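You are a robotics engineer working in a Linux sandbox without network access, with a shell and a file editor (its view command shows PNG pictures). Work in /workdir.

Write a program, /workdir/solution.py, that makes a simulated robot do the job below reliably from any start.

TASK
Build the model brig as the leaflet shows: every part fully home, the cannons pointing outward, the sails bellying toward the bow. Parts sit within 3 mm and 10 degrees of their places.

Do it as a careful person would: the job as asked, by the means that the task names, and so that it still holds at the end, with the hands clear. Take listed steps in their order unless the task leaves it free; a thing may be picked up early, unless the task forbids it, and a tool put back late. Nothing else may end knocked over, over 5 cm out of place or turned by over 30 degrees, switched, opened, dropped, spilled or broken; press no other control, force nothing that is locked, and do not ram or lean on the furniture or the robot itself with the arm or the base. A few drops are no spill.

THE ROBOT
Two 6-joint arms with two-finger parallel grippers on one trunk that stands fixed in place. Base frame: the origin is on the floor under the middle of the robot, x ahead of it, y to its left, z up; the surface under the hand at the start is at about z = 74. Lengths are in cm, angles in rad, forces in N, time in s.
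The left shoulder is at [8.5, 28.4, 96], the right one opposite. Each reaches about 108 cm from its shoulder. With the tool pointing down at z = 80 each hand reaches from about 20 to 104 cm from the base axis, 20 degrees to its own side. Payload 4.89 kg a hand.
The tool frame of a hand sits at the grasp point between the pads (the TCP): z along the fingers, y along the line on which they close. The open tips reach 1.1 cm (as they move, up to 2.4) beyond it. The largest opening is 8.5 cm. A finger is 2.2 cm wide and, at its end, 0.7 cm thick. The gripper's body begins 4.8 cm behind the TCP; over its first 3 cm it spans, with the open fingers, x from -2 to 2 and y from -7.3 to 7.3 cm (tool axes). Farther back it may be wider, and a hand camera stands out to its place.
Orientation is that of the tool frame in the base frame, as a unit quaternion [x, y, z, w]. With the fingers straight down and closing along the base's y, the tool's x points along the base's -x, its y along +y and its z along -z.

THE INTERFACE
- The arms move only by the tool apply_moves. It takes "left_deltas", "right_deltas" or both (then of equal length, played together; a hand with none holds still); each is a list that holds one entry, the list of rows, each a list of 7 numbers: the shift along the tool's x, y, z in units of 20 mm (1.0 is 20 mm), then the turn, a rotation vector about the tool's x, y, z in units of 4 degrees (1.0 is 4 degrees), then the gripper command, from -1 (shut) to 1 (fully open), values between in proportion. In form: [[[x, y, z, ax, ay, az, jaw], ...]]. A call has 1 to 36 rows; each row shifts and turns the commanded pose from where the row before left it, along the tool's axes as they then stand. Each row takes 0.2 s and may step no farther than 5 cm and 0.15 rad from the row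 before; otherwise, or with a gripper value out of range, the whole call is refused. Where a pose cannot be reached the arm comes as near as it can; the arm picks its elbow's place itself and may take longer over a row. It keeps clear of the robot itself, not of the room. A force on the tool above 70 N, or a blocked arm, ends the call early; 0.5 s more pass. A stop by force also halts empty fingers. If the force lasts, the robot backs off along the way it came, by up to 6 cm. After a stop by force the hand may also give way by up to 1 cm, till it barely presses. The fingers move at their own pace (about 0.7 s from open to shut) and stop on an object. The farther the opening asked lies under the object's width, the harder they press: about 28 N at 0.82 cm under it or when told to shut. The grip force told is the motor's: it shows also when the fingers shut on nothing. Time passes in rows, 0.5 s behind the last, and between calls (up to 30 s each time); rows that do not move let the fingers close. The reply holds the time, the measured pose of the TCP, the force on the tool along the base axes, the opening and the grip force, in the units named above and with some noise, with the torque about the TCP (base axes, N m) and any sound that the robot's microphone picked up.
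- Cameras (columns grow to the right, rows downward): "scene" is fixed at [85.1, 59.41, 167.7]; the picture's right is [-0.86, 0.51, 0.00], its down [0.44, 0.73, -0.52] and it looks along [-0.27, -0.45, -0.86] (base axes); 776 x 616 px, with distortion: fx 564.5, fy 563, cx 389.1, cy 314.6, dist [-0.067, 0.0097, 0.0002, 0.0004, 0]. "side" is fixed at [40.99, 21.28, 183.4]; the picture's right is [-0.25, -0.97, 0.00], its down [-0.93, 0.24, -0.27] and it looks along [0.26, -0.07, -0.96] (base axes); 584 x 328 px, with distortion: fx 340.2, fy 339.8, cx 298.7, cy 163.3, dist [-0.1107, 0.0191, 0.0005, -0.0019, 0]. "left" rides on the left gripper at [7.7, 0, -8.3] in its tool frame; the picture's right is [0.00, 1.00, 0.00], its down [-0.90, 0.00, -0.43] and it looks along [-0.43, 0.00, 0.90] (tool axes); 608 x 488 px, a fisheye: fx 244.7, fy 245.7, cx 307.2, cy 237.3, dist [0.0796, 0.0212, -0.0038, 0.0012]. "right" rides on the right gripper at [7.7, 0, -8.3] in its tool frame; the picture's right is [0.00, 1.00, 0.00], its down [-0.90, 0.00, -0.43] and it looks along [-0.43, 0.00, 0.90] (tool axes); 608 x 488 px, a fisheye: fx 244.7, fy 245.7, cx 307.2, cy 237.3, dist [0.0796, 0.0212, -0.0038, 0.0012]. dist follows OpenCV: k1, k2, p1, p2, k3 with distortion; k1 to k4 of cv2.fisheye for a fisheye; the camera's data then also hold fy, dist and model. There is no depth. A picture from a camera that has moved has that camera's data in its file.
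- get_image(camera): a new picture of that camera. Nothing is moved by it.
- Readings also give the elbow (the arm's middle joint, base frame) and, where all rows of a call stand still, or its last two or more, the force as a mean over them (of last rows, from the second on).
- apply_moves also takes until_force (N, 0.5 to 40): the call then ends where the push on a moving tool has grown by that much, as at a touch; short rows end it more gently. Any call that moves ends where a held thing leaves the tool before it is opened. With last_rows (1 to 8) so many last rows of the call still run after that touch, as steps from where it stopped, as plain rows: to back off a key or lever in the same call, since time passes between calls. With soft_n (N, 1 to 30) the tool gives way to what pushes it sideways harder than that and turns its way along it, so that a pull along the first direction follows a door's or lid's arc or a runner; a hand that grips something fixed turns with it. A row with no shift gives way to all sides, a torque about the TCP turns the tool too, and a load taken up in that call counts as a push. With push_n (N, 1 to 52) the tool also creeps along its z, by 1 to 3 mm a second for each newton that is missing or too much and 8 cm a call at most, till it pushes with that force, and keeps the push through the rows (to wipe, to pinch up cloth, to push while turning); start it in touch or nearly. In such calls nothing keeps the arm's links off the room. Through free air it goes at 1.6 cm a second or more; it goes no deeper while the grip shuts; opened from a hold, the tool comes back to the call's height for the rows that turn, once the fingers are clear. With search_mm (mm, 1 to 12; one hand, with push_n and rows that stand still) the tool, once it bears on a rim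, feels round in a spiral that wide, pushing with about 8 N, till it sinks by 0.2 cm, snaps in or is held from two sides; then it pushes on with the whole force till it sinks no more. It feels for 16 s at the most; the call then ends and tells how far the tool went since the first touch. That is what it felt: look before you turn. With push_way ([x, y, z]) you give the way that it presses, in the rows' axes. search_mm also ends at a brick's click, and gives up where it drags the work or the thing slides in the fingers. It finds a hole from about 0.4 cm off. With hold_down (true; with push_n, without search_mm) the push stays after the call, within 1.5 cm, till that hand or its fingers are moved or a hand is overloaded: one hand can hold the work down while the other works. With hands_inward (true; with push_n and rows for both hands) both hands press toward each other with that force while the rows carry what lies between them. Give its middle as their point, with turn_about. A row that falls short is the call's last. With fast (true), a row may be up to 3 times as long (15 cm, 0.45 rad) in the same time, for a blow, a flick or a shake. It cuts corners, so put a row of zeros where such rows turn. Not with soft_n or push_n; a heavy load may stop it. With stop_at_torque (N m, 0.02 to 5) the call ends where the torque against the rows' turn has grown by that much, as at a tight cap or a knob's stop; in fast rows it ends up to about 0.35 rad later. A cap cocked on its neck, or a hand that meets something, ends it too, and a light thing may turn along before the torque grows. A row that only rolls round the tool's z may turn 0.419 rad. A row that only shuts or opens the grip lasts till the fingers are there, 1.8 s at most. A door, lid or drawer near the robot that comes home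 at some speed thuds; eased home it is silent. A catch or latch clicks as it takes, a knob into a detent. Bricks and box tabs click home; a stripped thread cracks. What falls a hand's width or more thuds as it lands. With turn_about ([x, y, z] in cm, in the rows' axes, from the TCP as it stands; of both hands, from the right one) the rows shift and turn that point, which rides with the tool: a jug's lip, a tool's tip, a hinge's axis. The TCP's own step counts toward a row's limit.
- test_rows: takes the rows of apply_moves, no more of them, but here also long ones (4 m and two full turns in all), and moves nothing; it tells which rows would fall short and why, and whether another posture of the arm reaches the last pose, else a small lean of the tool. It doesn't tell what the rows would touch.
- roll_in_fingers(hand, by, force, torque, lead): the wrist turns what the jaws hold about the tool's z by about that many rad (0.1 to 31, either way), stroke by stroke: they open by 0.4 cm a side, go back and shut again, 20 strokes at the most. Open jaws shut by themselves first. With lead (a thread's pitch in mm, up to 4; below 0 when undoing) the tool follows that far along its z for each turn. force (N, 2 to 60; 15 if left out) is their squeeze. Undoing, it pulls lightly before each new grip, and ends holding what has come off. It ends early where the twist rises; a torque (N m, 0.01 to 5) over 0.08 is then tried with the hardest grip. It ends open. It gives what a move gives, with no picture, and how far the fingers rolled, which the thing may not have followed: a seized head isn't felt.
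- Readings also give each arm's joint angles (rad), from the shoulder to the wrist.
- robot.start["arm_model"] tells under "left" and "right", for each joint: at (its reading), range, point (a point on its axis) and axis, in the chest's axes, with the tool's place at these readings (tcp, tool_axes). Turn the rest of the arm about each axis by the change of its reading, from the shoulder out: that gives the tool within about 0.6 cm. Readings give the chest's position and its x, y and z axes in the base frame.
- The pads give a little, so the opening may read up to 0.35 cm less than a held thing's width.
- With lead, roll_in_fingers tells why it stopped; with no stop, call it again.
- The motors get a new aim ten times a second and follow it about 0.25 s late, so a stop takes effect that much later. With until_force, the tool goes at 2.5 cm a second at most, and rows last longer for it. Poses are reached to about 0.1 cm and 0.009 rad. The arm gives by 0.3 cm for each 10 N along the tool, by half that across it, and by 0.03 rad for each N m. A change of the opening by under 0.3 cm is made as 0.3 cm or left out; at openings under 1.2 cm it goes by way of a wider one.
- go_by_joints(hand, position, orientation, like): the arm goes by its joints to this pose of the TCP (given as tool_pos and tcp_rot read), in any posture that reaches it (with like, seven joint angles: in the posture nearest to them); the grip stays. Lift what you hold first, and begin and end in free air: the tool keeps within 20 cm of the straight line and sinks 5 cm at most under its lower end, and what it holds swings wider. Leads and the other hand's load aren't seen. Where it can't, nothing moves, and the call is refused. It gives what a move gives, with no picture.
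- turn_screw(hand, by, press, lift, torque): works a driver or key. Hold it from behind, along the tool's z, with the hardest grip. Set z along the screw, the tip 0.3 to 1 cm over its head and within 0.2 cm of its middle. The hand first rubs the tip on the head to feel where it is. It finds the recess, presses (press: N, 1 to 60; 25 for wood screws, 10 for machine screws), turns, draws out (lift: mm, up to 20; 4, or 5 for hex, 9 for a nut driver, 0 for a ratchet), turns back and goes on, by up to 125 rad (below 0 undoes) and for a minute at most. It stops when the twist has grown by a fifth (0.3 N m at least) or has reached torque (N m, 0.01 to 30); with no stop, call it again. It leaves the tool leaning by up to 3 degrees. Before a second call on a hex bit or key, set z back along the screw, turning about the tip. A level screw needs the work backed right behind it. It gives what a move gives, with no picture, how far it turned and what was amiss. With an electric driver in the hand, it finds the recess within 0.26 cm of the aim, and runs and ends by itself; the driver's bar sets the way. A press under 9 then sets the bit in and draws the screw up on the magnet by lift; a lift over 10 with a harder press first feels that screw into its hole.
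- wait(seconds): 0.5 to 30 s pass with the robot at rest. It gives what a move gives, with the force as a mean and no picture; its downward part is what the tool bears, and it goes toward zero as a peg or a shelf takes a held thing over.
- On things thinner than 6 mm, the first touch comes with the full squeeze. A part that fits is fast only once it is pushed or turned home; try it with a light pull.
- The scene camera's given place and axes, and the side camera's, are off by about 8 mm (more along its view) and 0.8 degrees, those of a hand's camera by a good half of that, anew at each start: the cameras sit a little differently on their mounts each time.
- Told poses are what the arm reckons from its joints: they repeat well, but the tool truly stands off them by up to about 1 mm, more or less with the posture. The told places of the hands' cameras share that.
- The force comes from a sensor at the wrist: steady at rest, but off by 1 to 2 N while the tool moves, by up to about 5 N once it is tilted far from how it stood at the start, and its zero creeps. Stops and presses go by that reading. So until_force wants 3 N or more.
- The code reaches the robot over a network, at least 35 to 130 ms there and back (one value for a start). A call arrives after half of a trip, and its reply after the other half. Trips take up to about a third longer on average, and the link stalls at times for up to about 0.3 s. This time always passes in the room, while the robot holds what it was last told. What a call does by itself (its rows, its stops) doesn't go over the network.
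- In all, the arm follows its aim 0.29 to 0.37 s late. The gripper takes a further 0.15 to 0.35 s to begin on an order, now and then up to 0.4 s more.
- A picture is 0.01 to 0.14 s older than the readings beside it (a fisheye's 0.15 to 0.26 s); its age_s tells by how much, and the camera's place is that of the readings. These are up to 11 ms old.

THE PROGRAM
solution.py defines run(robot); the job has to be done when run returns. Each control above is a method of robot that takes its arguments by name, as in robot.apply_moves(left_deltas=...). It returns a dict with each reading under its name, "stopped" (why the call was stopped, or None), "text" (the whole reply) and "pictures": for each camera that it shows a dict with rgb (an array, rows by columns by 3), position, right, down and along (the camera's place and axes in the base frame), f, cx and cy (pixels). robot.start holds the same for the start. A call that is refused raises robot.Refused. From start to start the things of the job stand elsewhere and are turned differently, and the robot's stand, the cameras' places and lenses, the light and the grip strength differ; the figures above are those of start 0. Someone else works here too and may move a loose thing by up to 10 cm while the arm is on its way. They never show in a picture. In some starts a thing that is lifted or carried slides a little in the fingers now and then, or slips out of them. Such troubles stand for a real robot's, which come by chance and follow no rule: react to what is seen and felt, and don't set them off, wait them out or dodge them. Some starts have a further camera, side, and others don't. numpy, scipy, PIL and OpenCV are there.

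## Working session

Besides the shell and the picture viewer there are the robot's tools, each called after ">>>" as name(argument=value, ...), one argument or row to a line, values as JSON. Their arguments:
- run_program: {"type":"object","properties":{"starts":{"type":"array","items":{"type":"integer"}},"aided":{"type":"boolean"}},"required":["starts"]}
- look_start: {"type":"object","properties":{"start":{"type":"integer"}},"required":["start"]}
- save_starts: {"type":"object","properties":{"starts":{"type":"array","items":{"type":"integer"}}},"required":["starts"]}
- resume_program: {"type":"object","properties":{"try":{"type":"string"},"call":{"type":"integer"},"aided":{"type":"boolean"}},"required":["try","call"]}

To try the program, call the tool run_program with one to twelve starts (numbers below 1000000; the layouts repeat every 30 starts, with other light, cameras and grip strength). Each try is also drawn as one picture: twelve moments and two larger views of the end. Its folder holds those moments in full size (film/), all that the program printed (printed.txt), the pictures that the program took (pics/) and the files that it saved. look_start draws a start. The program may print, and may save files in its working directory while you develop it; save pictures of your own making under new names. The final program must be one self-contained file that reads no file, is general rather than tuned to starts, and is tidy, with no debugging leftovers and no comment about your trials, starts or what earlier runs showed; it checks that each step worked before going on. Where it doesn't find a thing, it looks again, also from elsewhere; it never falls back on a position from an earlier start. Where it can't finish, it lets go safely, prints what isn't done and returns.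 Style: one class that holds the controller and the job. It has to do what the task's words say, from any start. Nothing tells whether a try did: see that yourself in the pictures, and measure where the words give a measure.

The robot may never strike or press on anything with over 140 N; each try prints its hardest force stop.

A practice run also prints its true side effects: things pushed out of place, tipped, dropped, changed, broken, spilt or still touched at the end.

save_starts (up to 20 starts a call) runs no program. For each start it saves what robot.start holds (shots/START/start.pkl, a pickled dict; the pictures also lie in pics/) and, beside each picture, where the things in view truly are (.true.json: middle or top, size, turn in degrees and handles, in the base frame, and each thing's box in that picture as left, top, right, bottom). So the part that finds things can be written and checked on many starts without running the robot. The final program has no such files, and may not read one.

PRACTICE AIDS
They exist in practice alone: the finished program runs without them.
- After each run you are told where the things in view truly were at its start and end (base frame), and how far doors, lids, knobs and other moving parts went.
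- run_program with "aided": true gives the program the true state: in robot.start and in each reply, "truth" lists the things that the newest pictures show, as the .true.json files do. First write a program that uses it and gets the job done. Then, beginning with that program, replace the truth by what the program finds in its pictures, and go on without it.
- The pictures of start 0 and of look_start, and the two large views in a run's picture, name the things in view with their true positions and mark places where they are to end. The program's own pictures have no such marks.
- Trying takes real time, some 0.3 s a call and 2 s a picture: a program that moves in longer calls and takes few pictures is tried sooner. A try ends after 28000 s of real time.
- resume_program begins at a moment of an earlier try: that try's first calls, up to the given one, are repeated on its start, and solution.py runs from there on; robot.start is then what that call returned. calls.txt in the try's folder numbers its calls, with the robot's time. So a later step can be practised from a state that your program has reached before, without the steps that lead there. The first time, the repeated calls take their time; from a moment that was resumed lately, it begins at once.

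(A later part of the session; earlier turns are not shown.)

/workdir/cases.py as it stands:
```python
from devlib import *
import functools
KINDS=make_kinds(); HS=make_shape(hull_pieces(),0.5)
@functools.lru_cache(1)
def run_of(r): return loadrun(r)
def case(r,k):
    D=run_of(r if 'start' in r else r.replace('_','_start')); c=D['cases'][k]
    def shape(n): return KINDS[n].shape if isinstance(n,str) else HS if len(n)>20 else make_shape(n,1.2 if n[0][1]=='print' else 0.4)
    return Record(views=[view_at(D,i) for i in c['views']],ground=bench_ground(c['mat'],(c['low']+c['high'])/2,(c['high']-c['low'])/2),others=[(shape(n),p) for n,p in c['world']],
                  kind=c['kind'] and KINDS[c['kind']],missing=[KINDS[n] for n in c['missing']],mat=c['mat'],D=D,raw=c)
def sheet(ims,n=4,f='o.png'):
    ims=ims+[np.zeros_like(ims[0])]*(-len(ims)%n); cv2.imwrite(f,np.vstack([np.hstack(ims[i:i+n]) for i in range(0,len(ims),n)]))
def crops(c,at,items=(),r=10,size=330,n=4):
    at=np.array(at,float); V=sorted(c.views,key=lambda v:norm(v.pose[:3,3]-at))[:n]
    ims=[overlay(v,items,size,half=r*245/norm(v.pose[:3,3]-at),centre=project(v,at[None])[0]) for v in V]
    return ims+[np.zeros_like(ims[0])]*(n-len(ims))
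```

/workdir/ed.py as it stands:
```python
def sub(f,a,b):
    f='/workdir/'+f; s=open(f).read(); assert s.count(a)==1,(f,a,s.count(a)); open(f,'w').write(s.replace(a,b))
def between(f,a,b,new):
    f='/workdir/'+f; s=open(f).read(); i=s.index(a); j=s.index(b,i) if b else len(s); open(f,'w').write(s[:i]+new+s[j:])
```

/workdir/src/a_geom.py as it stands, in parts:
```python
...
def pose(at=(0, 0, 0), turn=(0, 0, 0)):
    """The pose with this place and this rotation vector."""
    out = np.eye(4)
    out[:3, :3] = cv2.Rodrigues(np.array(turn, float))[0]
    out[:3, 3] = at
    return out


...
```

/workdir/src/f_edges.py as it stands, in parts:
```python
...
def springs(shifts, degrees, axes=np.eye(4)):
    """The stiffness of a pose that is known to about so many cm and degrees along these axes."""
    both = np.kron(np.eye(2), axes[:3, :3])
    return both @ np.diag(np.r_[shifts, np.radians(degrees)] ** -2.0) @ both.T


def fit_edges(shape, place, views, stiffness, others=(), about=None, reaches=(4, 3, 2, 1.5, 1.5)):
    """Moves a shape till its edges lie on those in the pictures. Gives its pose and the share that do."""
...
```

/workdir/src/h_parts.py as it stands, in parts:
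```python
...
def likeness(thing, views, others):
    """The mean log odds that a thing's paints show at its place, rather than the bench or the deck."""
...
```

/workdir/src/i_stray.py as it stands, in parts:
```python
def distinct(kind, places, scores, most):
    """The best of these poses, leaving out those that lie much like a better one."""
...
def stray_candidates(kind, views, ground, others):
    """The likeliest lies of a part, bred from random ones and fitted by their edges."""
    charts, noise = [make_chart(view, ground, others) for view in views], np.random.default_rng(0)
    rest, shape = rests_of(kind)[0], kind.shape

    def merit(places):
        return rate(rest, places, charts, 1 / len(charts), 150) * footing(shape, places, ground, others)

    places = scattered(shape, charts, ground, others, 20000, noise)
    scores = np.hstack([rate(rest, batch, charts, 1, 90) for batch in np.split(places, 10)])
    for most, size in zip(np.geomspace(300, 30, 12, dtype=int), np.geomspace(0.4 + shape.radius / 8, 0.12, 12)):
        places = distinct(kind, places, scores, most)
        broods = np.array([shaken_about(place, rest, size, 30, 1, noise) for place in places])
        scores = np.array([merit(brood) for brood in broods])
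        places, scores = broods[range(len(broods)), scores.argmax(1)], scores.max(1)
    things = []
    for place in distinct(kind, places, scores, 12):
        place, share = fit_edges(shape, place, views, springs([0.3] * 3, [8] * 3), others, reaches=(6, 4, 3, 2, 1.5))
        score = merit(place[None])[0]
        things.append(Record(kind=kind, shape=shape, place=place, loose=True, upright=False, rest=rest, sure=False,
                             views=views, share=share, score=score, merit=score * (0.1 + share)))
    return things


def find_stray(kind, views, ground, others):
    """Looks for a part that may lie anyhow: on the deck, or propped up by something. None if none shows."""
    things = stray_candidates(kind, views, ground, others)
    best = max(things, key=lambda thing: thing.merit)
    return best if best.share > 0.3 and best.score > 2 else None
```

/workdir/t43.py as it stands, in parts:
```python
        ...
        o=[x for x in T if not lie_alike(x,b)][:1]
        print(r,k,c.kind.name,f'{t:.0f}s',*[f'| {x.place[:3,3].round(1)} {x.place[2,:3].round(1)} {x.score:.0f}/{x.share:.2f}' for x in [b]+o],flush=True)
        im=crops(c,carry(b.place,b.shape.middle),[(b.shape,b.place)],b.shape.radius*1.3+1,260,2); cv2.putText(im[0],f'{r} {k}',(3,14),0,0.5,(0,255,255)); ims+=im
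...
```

View /workdir/o.png

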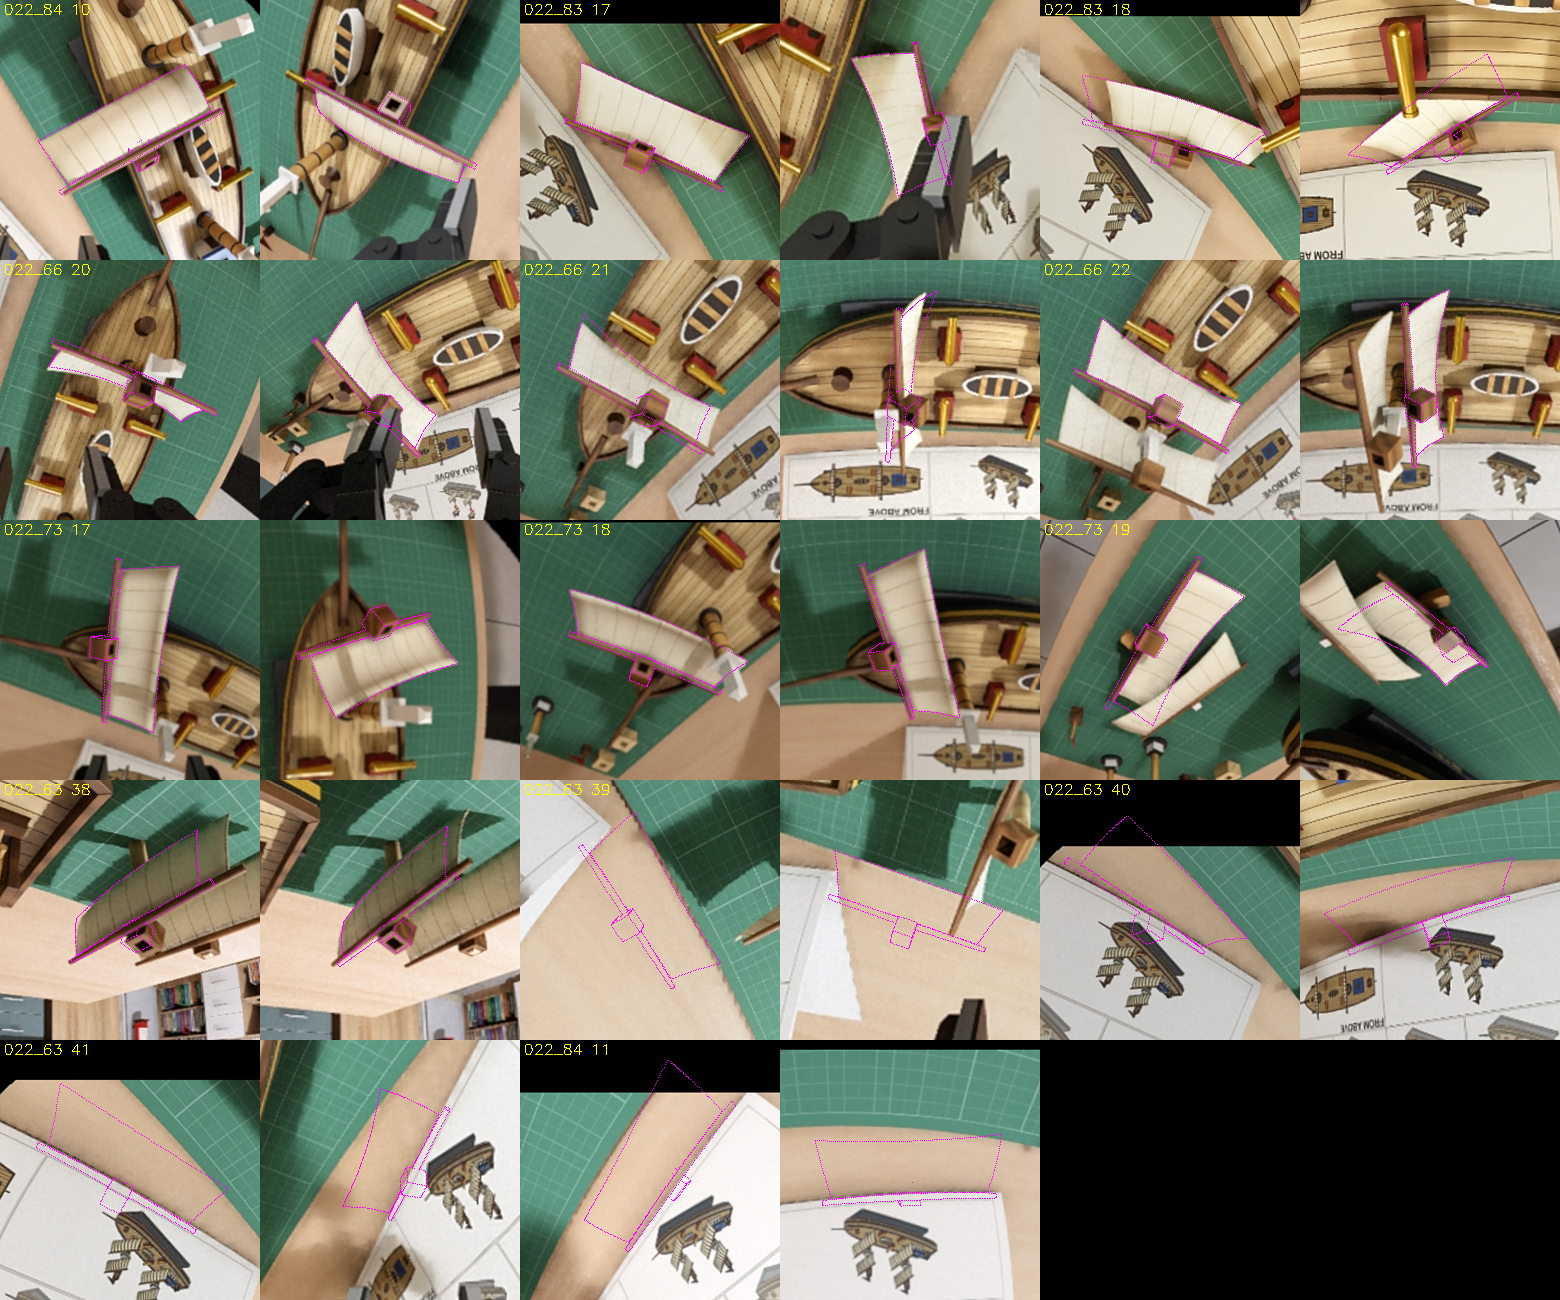

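```bash
cd /workdir && python3 - <<'E'
from ed import *
between('src/i_stray.py',"    things = []\n","def find_stray",'''
    def fitted(place):
        place, share = fit_edges(shape, place, views, springs([0.5] * 3, [10] * 3), others, reaches=(8, 6, 4, 3, 2, 1.5))
        score = merit(place[None])[0]
        return Record(kind=kind, shape=shape, place=place, loose=True, upright=False, rest=rest, sure=False,
                      views=views, share=share, score=score, merit=score * (0.1 + share))

    things = [fitted(place) for place in distinct(kind, places, scores, 10)]
    for _ in range(2):
        best = max(things, key=lambda thing: thing.merit)
        shifts = [part * half for half in np.diag(np.ptp(shape.corners, axis=0) / 2) for part in (-0.3, -0.15, 0.15, 0.3)]
        things += [fitted(best.place @ pose(shift)) for shift in shifts]
    return things


''')
sub('t43.py',"{x.score:.0f}/{x.share:.2f}'","{x.score:.0f}/{x.share:.2f} L{likeness(x,c.views,c.others+[(x.shape,x.place)]):.1f}'")
E
python3 t43.py 0 14 o1.png > h1.txt & python3 t43.py 14 36 > h2.txt; wait; cat h1.txt h2.txt | sed 's/  */ /g'
```

```text
022_84 10 wide sail 20s | [69.4 2.2 83.5] [ 0.8 -0. 0.7] 62/0.59 L0.1 | [71. -1. 81.4] [ 1. 0.2 -0.1] 52/0.29 L-0.6
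022_83 17 wide sail 17s | [77. -7.3 76.4] [-0.9 0. -0.4] 51/0.74 L-0.3 | [77. -7.5 75.5] [1. 0.2 0. ] 50/0.38 L-0.2
022_83 18 wide sail 15s | [77.1 -7.3 76.5] [-0.9 0. -0.4] 53/0.71 L-0.3 | [78.6 -9.6 76.6] [-0.9 -0. -0.4] 41/0.40 L-0.1
022_66 20 wide sail 21s | [ 75.1 -11.4 87. ] [-0.5 -0. 0.9] 48/0.68 L-0.1 | [ 74.9 -14.6 85.4] [0.2 0.1 1. ] 37/0.33 L-0.6
022_66 21 wide sail 18s | [ 75.1 -11.4 87. ] [-0.5 -0. 0.9] 20/0.68 L-0.3 | [ 75.2 -14.4 84.8] [0.1 0.1 1. ] 14/0.31 L-0.6
022_66 22 wide sail 32s | [ 74.9 -11.3 86.9] [-0.7 -0. 0.7] 39/0.70 L-0.3 | [ 75. -13.4 85.7] [ 0.3 -0. 0.9] 32/0.44 L-0.3
022_73 17 wide sail 23s | [72.5 -9.3 84.7] [-0.9 0.2 -0.4] 95/0.42 L-0.1 | [72.8 -8.5 82.3] [ 1. -0.2 -0.1] 68/0.34 L-0.4
022_73 18 wide sail 24s | [72.6 -9.3 84.6] [-0.9 0.2 -0.4] 113/0.44 L0.0 | [72.8 -9.3 83.2] [ 0.8 -0.1 0.6] 87/0.31 L-0.2
022_73 19 wide sail 18s | [ 57.9 -12.6 77.7] [-1. 0.2 -0.1] 164/0.62 L0.1 | [ 61.2 -12.4 77.2] [-1. -0.2 -0.2] 132/0.31 L-1.2
022_63 38 wide sail 9s | [83.2 39.6 81.5] [-0.4 0. 0.9] 93/0.74 L0.8 | [85.8 41.5 79.9] [-0.3 0. 1. ] 112/0.44 L0.7
022_63 39 wide sail 10s | [96.1 35. 75.6] [-1. 0. -0.2] 75/0.15 L-0.2 | [96. 32.2 75.8] [-1. -0. -0.2] 62/0.15 L-0.2
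022_63 40 wide sail 17s | [95. 15.6 78.9] [-0.8 -0.6 -0.2] 33/0.30 L-0.2 | [95.3 20.2 76.6] [0.3 0.2 0.9] 43/0.18 L-0.8
022_63 41 wide sail 18s | [96.8 15.5 75.8] [-1. 0. -0.2] 43/0.36 L-0.7 | [97.3 12.8 75.7] [-1. -0. -0.1] 44/0.34 L-1.0
022_84 11 wide sail 15s | [83.1 15.9 75.9] [-1. 0. -0.] 41/0.31 L-1.3 | [82.9 18.5 75.8] [-1. -0. -0.] 39/0.31 L-1.3
022_66 10 helm 12s | [71.3 4.1 83. ] [1. 0. 0.] 8/0.49 L0.2 | [71.5 3.8 83.1] [1. 0.2 0.1] 8/0.22 L0.2
022_66 11 helm 13s | [74. 5.3 83.7] [ 0.9 0. -0.4] 9/0.25 L0.2 | [71.7 4.5 84. ] [ 0.2 -0.9 -0.4] 8/0.19 L0.1
022_66 14 helm 16s | [71.2 4.2 83.1] [-1. -0. -0.] 8/0.57 L0.4 | [71.4 4.1 83.3] [ 1. 0.2 -0. ] 8/0.26 L0.3
022_66 15 helm 13s | [73.9 5.4 83.6] [ 0.9 -0.1 -0.4] 10/0.24 L0.2 | [72. 4.1 83.7] [ 0.7 0.6 -0.2] 9/0.22 L0.2
022_73 13 helm 16s | [76.6 12. 83.1] [ 0. -1. 0.2] 8/0.54 L0.7 | [76.1 12.1 84.1] [-0.2 -0.9 -0.4] 7/0.31 L0.8
022_73 14 helm 13s | [76.8 12.1 83.6] [ 0.7 0.7 -0. ] 10/0.23 L0.9 | [76.1 15.1 84.2] [ 0.9 -0.2 -0.3] 11/0.20 L0.8
022_69 6 helm 22s | [77.3 15.6 82.8] [0.2 0.5 0.8] 6/0.29 L0.3 | [77.6 14.9 84.6] [ 0.7 0.6 -0.4] 6/0.26 L0.4
022_69 7 helm 16s | [76.7 13.6 84.4] [0.8 0.6 0.1] 6/0.21 L0.2 | [77.3 14. 84.8] [-0.5 -0.6 -0.6] 6/0.20 L0.4
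022_69 8 helm 16s | [76.2 16.6 82.9] [-0.1 0.3 1. ] 6/0.47 L0.5 | [77.5 15.9 82.9] [0.1 0.3 1. ] 7/0.37 L0.5
022_69 9 helm 21s | [77.6 16.9 83.7] [ 1. 0. -0.] 5/0.25 L0.3 | [77.6 16.5 83.6] [ 0.9 -0.1 0.3] 5/0.22 L0.3
022_83 10 helm 24s | [63.6 -4. 84.7] [ 0.5 0.2 -0.8] 1/0.30 L0.4 | [65.4 -2.8 83.9] [ 0.5 0.7 -0.4] 1/0.30 L0.2
022_83 12 helm 4s | [55.3 64.4 76. ] [ 0.4 0.8 -0.3] 3/0.16 L0.4 | [54.3 46.9 74.9] [ 0.6 -0.2 0.8] 6/0.04 L0.2
022_69 3 boat 13s | [81.5 -0.2 84.5] [-0. -0. -1.] 15/0.49 L0.4 | [81.1 -0.2 85. ] [-0.5 -0.3 -0.8] 7/0.30 L-0.1
022_84 5 deck house 21s | [65. 13.3 84.1] [-0. 1. 0.] 52/0.59 L1.7 | [64.9 13.7 85.7] [-0.1 0.8 -0.5] 43/0.28 L1.1
022_63 19 mast 21s | [80.4 -3.8 83.4] [-0.2 0.5 0.8] 5/0.25 L0.2 | [80.5 -3.7 83.1] [-0.4 0.4 0.9] 5/0.21 L0.1
022_63 22 mast 14s | [81.4 -6.3 75. ] [-0.1 0.3 0.9] 2/0.23 L-0.6 | [81.4 -6.3 75.1] [0. 0.3 0.9] 2/0.21 L-0.6
022_63 26 mast 6s | [70.1 83.5 75. ] [ 0.2 -1. -0. ] 25/0.22 L1.7 | [70. 83.6 75.1] [ 0.6 -0.8 -0. ] 23/0.23 L1.7
022_63 30 mast 9s | [61.7 24.7 75.5] [-1. 0.1 0. ] 20/0.59 L1.2 | [62. 23. 79.9] [ 0.1 0.9 -0.4] 15/0.45 L0.6
022_73 24 topmast 13s | [68.3 -4.5 81.9] [ 0.3 -0.6 -0.7] 15/0.32 L-0.9 | [67.9 -4.6 80.5] [ 0.6 -0.5 -0.6] 14/0.31 L-0.9
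022_73 28 topmast 12s | [67.7 -5.1 80.9] [-0.5 0.6 -0.6] 17/0.33 L-0.7 | [68.3 -4.3 82.4] [ 0.3 -0.6 -0.7] 13/0.31 L-0.9
022_66 17 mast 11s | [ 82.1 -34.8 76.1] [-0. -1. -0.2] 17/0.60 L-0.1 | [ 91.6 -33.4 74.5] [-0.2 -1. 0.2] 7/0.38 L-1.0
022_73 7 cannon 8s | [72.1 10. 82.2] [0.8 0. 0.6] 11/0.66 L3.4 | [72.1 10. 82.2] [-0.8 0. 0.6] 11/0.56 L2.7
```

View /workdir/o.png

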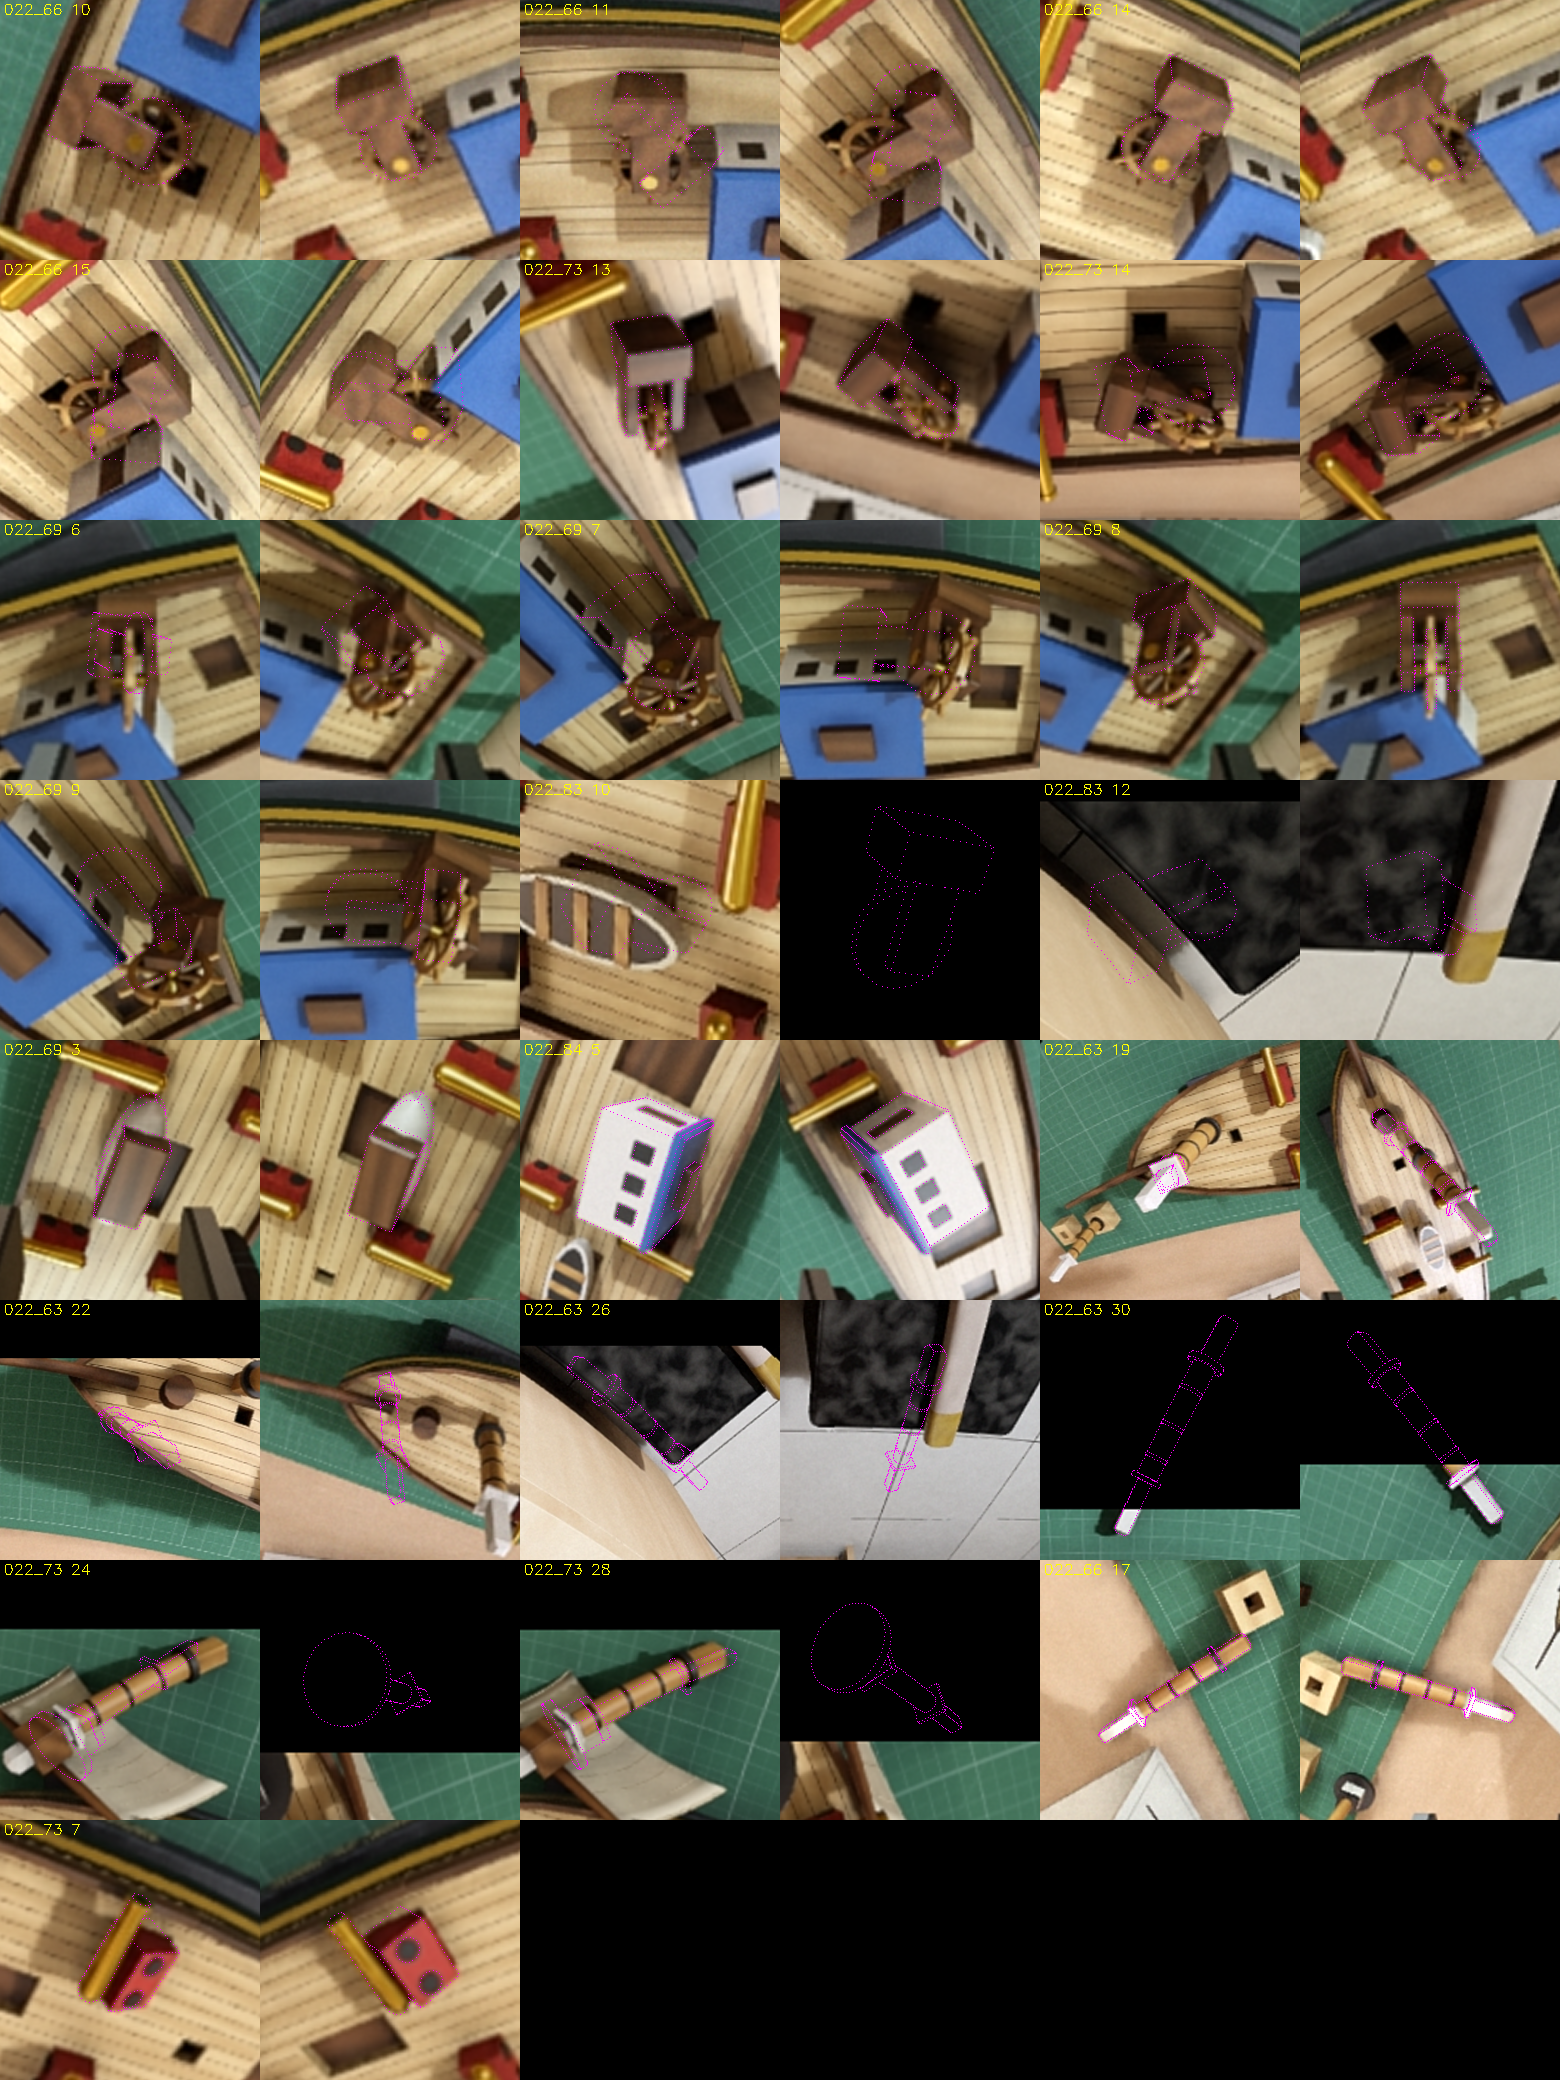

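```bash
cd /workdir && ls && wc -l src/* && cat mk.sh final.sh dev_head.py && cat src/q_do.py
```

```text
__pycache__
cam.py
cases.py
col.npy
col1.py
col2.py
col3.py
deckfit.pkl
deckfit.py
deckfit2.py
det.sh
dev_head.py
dev_tail.py
devbase.py
devlib.py
dims.py
drops.py
ed.py
endview.py
exp_tail.py
final.sh
h1.txt
h2.txt
lib.py
meas.py
meas2.py
mk.sh
mont.py
o.png
o1.png
old
pics
rect.py
runs
shots
solution.py
src
start0
sumlog.py
t1.py
t10.py
t11.py
t12.py
t13.py
t14.py
t15.py
t16.py
t17.py
t18.py
t19.py
t2.py
t20.py
t21.py
t22.py
t23.py
t24.py
t25.py
t26.py
t27.py
t28.py
t29.py
t3.py
t30.py
t31.py
t32.py
t33.py
t34.py
t35.py
t36.py
t37.py
t38.py
t39.py
t4.py
t40.py
t41.py
t42.py
t43.py
t5.py
t6.py
t7.py
t8.py
t9.py
v
   77 src/a_geom.py
  141 src/b_shape.py
  155 src/c_kit.py
  116 src/d_arm.py
   59 src/e_view.py
  111 src/f_edges.py
   88 src/g_bench.py
  281 src/h_parts.py
   74 src/i_stray.py
  205 src/m_job.py
  186 src/n_survey.py
  142 src/p_plan.py
  254 src/q_do.py
 1889 total
#!/bin/bash
cd /workdir; cat src/a_*.py dev_head.py src/[b-y]_*.py dev_tail.py > solution.py; python3 -m py_compile solution.py
#!/bin/bash
cd /workdir
{ cat src/[a-y]_*.py | grep -v 'self\.note('; printf '\n\ndef run(robot):\n    BrigBuilder(robot).build()\n'; } > solution.py
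python3 -m py_compile solution.py; awk 'length>120{print FILENAME": "FNR": "length}' solution.py; wc solution.py
DROP=0.6; WHEN=(0.35,0.85)
    # ---- handling a part

    def approach(self, plan):
        """Goes to just above a part. Tells whether it and its neighbours still lie as they did."""
        thing, was = plan.thing, plan.thing.place
        if not self.travel(plan.hand, was @ plan.tool @ pose(-6 * Z), plan.opening):
            return False
        view = self.snap(plan.hand)
        gone = self.forget_gone([view])
        if gone:
            self.rescan(gone[0].place[:3, 3], gone[0].kind)
            return False
        others = self.solids(thing)
        place, share = fit_part(thing, [view], others)
        if share > 0.25 and not thing.upright:
            place = fit_part(thing, [view] + thing.views, others)[0]
        self.note('approach', share, inverse(was) @ place)
        thing.sure = share > 0.25 and norm(place[:3, 3] - was[:3, 3]) < 0.8 and angle_between(place, was) < 12
        if thing.sure:
            self.relocate(thing, place)
        return thing.sure

    def grasp(self, plan):
        """Takes up a part from just above it. Tells whether it is in the hand."""
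        thing, hand = plan.thing, plan.hand
        tool, thing.sure = thing.place @ plan.tool, False
        above = tool @ pose(-3 * Z)
        descent = between(self.tool(hand), above, 0.5) + between(above, tool, 0.5) + [tool]
        if self.follow(hand, descent, until_force=8) and norm(self.tool(hand)[:3, 3] - tool[:3, 3]) < 0.4:
            self.set_jaw(hand, 0)
            if abs(self.width(hand) - plan.width + 0.1) < 0.4:
                grip, meant = inverse(self.tool(hand)) @ thing.place, inverse(plan.tool)
                grip = swing(grip[:3, :3] @ meant[1, :3], Y) @ pose(-tip_of(plan.width) * Z) @ grip
                thing.grip = pose((0, meant[1, 3] - grip[1, 3], tip_of(plan.width))) @ grip
                thing.width, self.load[hand] = self.width(hand), thing
                self.remove(thing)
                self.move(hand, nudged(self.tool(hand), max(thing.kind.depth + 0.8, 2) * Z), 0.6)
                return True
            self.set_jaw(hand, plan.opening)
        self.move(hand, self.tool(hand) @ pose(-6 * Z))
        return False

    def holds(self, hand):
        """Whether the hand's load is still between its fingers as it was."""
        return abs(self.width(hand) - self.load[hand].width) < 0.25

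    def is_empty(self, hand):
        """Whether the fingers shut on nothing."""
        self.set_jaw(hand, 0)
        return self.width(hand) < 0.15

    def refit_load(self, hand, view):
        """Fits the held part to the hand's picture; it may have slid or tipped in the fingers."""
        thing, tool, fits = self.load[hand], self.tool(hand), []
        pads = carry(tool, 1.5 * Z)
        for slip in itertools.product((0, -0.25, 0.25), (0, 0.3, 0.6), (0, -4, 4, -8, 8)):
            aside, down, tip = slip
            guess = nudged(tool @ thing.grip, aside * tool[:3, 0] - down * Z, np.radians(tip) * tool[:3, 1], pads)
            stiffness = springs((0.1, 0.04, 0.1 if down else 0.02), (0.4, 2 if tip else 1, 1), tool)
            place, share = fit_edges(thing.shape, guess, [view], stiffness, about=pads)
            fits.append(Record(place=place, merit=share - 0.07 * any(slip) - 0.04 * np.count_nonzero(slip)))
        thing.grip = inverse(tool) @ max(fits, key=lambda fit: fit.merit).place
        self.note('load', fits[0].merit, max(fit.merit for fit in fits))

    def sight_seat(self, seat, view, hand):
        """Where this hand's picture shows a seat, by the deck or by the mast under it; None if it does not."""
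        load, hull = self.load[hand], self.hull.place
        others = self.solids(self.hull, *[other.part for other in seat.under])
        others.append((load.shape, self.tool(hand) @ load.grip))
        if not seat.under:
            return self.seat_place(seat) if self.sight_deck(view, self.seat_place(seat)[:3, 3], others) else None
        rig = make_shape([(carry(other.offset, corners), paint)
                          for other in seat.under for corners, paint in other.kind.shape.pieces], 0.3)
        fits = []
        for shift in 0.2 * np.array([0 * X, X, -X, Y, -Y]):
            place, share = fit_edges(rig, nudged(hull, shift), [view], springs((0.2, 0.2, 0.02), [0.02] * 3), others,
                                     reaches=(5, 3, 2, 1.5))
            fits.append(Record(place=place, merit=share - 0.3 * norm(shift)))
        best = max(fits, key=lambda fit: fit.merit)
        self.note('support', best.merit, (best.place - hull)[:2, 3])
        return best.place @ seat.offset if best.merit > 0.3 else None

    def settle_at(self, hand, goal, up):
        """Comes down on a pose exactly; small steps stick, so a miss is made good from higher up."""
        self.move(hand, goal, 0.5)
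        for _ in range(2):
            miss = goal[:3, 3] - self.tool(hand)[:3, 3]
            if norm(miss - (miss @ up) * up) < 0.04 and angle_between(self.tool(hand), goal) < 0.4:
                break
            above = nudged(goal, up)
            self.follow(hand, [above, above] + between(above, goal, 0.5) + [goal])

    def press(self, hand, way, force, **options):
        tool = self.tool(hand)
        self.follow(hand, [tool, tool], push_n=force, push_way=[float(v) for v in way @ tool[:3, :3]], **options)

    def push_home(self, hand, place, search):
        """Lowers the held part into a seat by touch and pushes it home. Tells whether it went all the way."""
        thing, up = self.load[hand], place[:3, 2]

        def gap():
            return (inverse(place) @ self.tool(hand) @ thing.grip)[2, 3]

        self.move(hand, nudged(self.tool(hand), -(gap() + 0.5) * up), 0.1 + thing.kind.depth / 20, until_force=6)
        self.note('touch', gap())
        if gap() > 0.2 and self.holds(hand):
            self.press(hand, -up, 12, search_mm=search)
            self.note('searched', gap())
        for force, slack in ((15, 0.1), (30, min(thing.kind.depth / 2, 0.35))):
            if gap() > 0.22 + thing.kind.depth / 4 or not self.holds(hand):
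                break
            self.press(hand, -up, force)
            self.press(hand, -up, 2)
            self.note('pushed', force, gap())
            if gap() < slack:
                return True
        return False

    def insert(self, plan):
        """Sets the held part into its seat, feeling wider at each attempt. Tells whether it is home."""
        thing, hand, depth = plan.thing, plan.hand, plan.seat.kind.depth

        def tool_at(place, height):
            return place @ pose(height * Z) @ plan.variant @ inverse(thing.grip)

        for attempt, search in enumerate((3, 5, 5, 7)):
            above = tool_at(self.seat_place(plan.seat), depth + 1.6 + attempt)
            if not self.travel(hand, above) or not self.holds(hand):
                break
            view = self.snap(hand)
            self.refit_load(hand, view)
            place = self.sight_seat(plan.seat, view, hand)
            if place is None and attempt == 0:
                self.refind_ship(hand)
                continue
            place = self.seat_place(plan.seat) if place is None else place
            self.settle_at(hand, tool_at(place, depth + 0.4), place[:3, 2])
            if self.push_home(hand, place, search):
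                return True
            self.move(hand, nudged(self.tool(hand), (tool_at(place, depth + 1.6) - self.tool(hand))[2, 3] * Z), 0.5)
            if not self.holds(hand):
                break
        return False

    def release(self, hand, place, opening):
        """Lets the held part go, where it stands at this place, and draws the hand away."""
        thing, self.load[hand] = self.load[hand], None
        thing.place = place
        self.add(thing)
        self.set_jaw(hand, opening)
        self.move(hand, self.tool(hand) @ pose(-6 * Z), 1.5)

    def set_down(self, hand, place, opening):
        """Lays the held part down at a place, or puts it back on its stand there, by touch."""
        thing = self.load[hand]
        depth = thing.kind.depth if thing.rest.stand and place is thing.place else 0
        if self.travel(hand, nudged(place, (depth + 1.5) * Z) @ inverse(thing.grip)) and self.holds(hand):
            self.refit_load(hand, self.snap(hand))
            self.settle_at(hand, nudged(place, (depth + 1) * Z) @ inverse(thing.grip), Z)
            if depth:
                self.push_home(hand, place, 5)
        if not self.is_empty(hand):
            corners = carry(self.tool(hand) @ thing.grip, thing.shape.corners)
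            self.move(hand, nudged(self.tool(hand), (TABLE_TOP - 0.5 - corners[:, 2].min()) * Z), 0.2, until_force=4)
            self.release(hand, self.tool(hand) @ thing.grip, max(opening, self.width(hand) + 0.5))

    def push_free(self, thing):
        """Pushes a part that the fingers do not get hold of toward the open. Tells whether it could."""
        plan = not thing.rest.stand and thing.place[2, 3] < DECK_TOP - 1 and self.plan_push(thing)
        if not plan or not self.travel(plan.hand, plan.tool @ pose(-6 * Z), 0):
            return False
        if self.move(plan.hand, plan.tool, 0.5, until_force=6):
            self.move(plan.hand, nudged(plan.tool, plan.shift), 0.5, until_force=8)
            self.relocate(thing, nudged(thing.place, 0.8 * (self.tool(plan.hand) - plan.tool)[:3, 3]))
        self.move(plan.hand, self.tool(plan.hand) @ pose(-6 * Z))
        thing.sure = False
        return True

    def shows(self, thing, views):
        """Whether a fitted part's colours and edges show in these pictures or, failing that, in closer ones."""
        def bear_out(views):
            share = fit_edges(thing.shape, thing.place, views, springs([0.08] * 3, (1, 1, 2)), self.solids(thing))[1]
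            self.note('shows', thing.kind.name, share, likeness(thing, views, self.solids()) + 5 * (share - 0.25))
            return likeness(thing, views, self.solids()) + 5 * (share - 0.25) > 0

        return bear_out(views) or bear_out(self.look_round(carry(thing.place, thing.shape.middle), 20, 25))

    def carry_out(self, plan):
        """Takes a part to its seat, or to where it is laid down on the way. Tells whether that worked."""
        thing, hand = plan.thing, plan.hand
        if not self.approach(plan) or not self.grasp(plan):
            return False
        if plan.seat and self.insert(plan):
            self.release(hand, self.seat_place(plan.seat), plan.release)
            if self.shows(thing, [self.snap(hand)]):
                thing.loose, plan.seat.part = False, thing
            else:
                self.remove(thing)
                self.rescan(thing.place[:3, 3], thing.kind)
            return not thing.loose
        if not self.is_empty(hand):
            self.set_down(hand, *((thing.place, plan.opening) if plan.seat else (plan.goal, plan.release)))
        if self.load[hand]:
            self.load[hand], lost = None, self.tool(hand)[:3, 3]
            self.set_jaw(hand, 4)
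            self.rescan(lost, thing.kind)
            self.search(thing.kind)
        return not plan.seat

    # ---- the build

    def fill(self, seats):
        """Carries out one step of the leaflet. Tells whether all its seats are filled."""
        kind = seats[0].kind
        for _ in range(7 + 3 * len(seats)):
            free = [seat for seat in seats if seat.part is None]
            if not free:
                break
            for _ in range(2):
                if not self.loose(kind):
                    self.search(kind)
                for thing in self.loose(kind):
                    if not thing.sure:
                        self.examine(thing)
            # The hand can bring a fallen sail to the aft mast only, so the fore mast is rigged first.
            plan = self.next_move(free[:1] if kind.stand else free)
            if plan:
                tried = plan.hand, plan.thing.place @ plan.tool
                kind.failed = [] if self.carry_out(plan) else kind.failed + [tried]
                if len(kind.failed) % 4 == 3 and any(thing is plan.thing for thing in self.loose()):
                    self.push_free(plan.thing)
            elif not any(map(self.push_free, self.loose(kind))):
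                break
        return all(seat.part for seat in seats)

    def inspect(self):
        """Looks the finished ship over; a seat whose part does not show counts as empty."""
        views = self.look_round(carry(self.hull.place, 8 * Z), 30, 30)
        for seat in self.seats:
            if not self.shows(seat.part, views):
                seat.part = None

    def build(self):
        try:
            if self.survey() and all(map(self.fill, self.steps)):
                self.inspect()
        except self.robot.Refused as refusal:
            print('The robot refused a move:', refusal)
        for hand in HANDS:
            if self.load[hand]:
                self.set_down(hand, self.load[hand].place, 0)
            self.park(hand)
        undone = [seat.kind.name for seat in self.seats if seat.part is None]
        print('Not fitted: ' + ', '.join(undone) if undone else 'The brig is built.')
```

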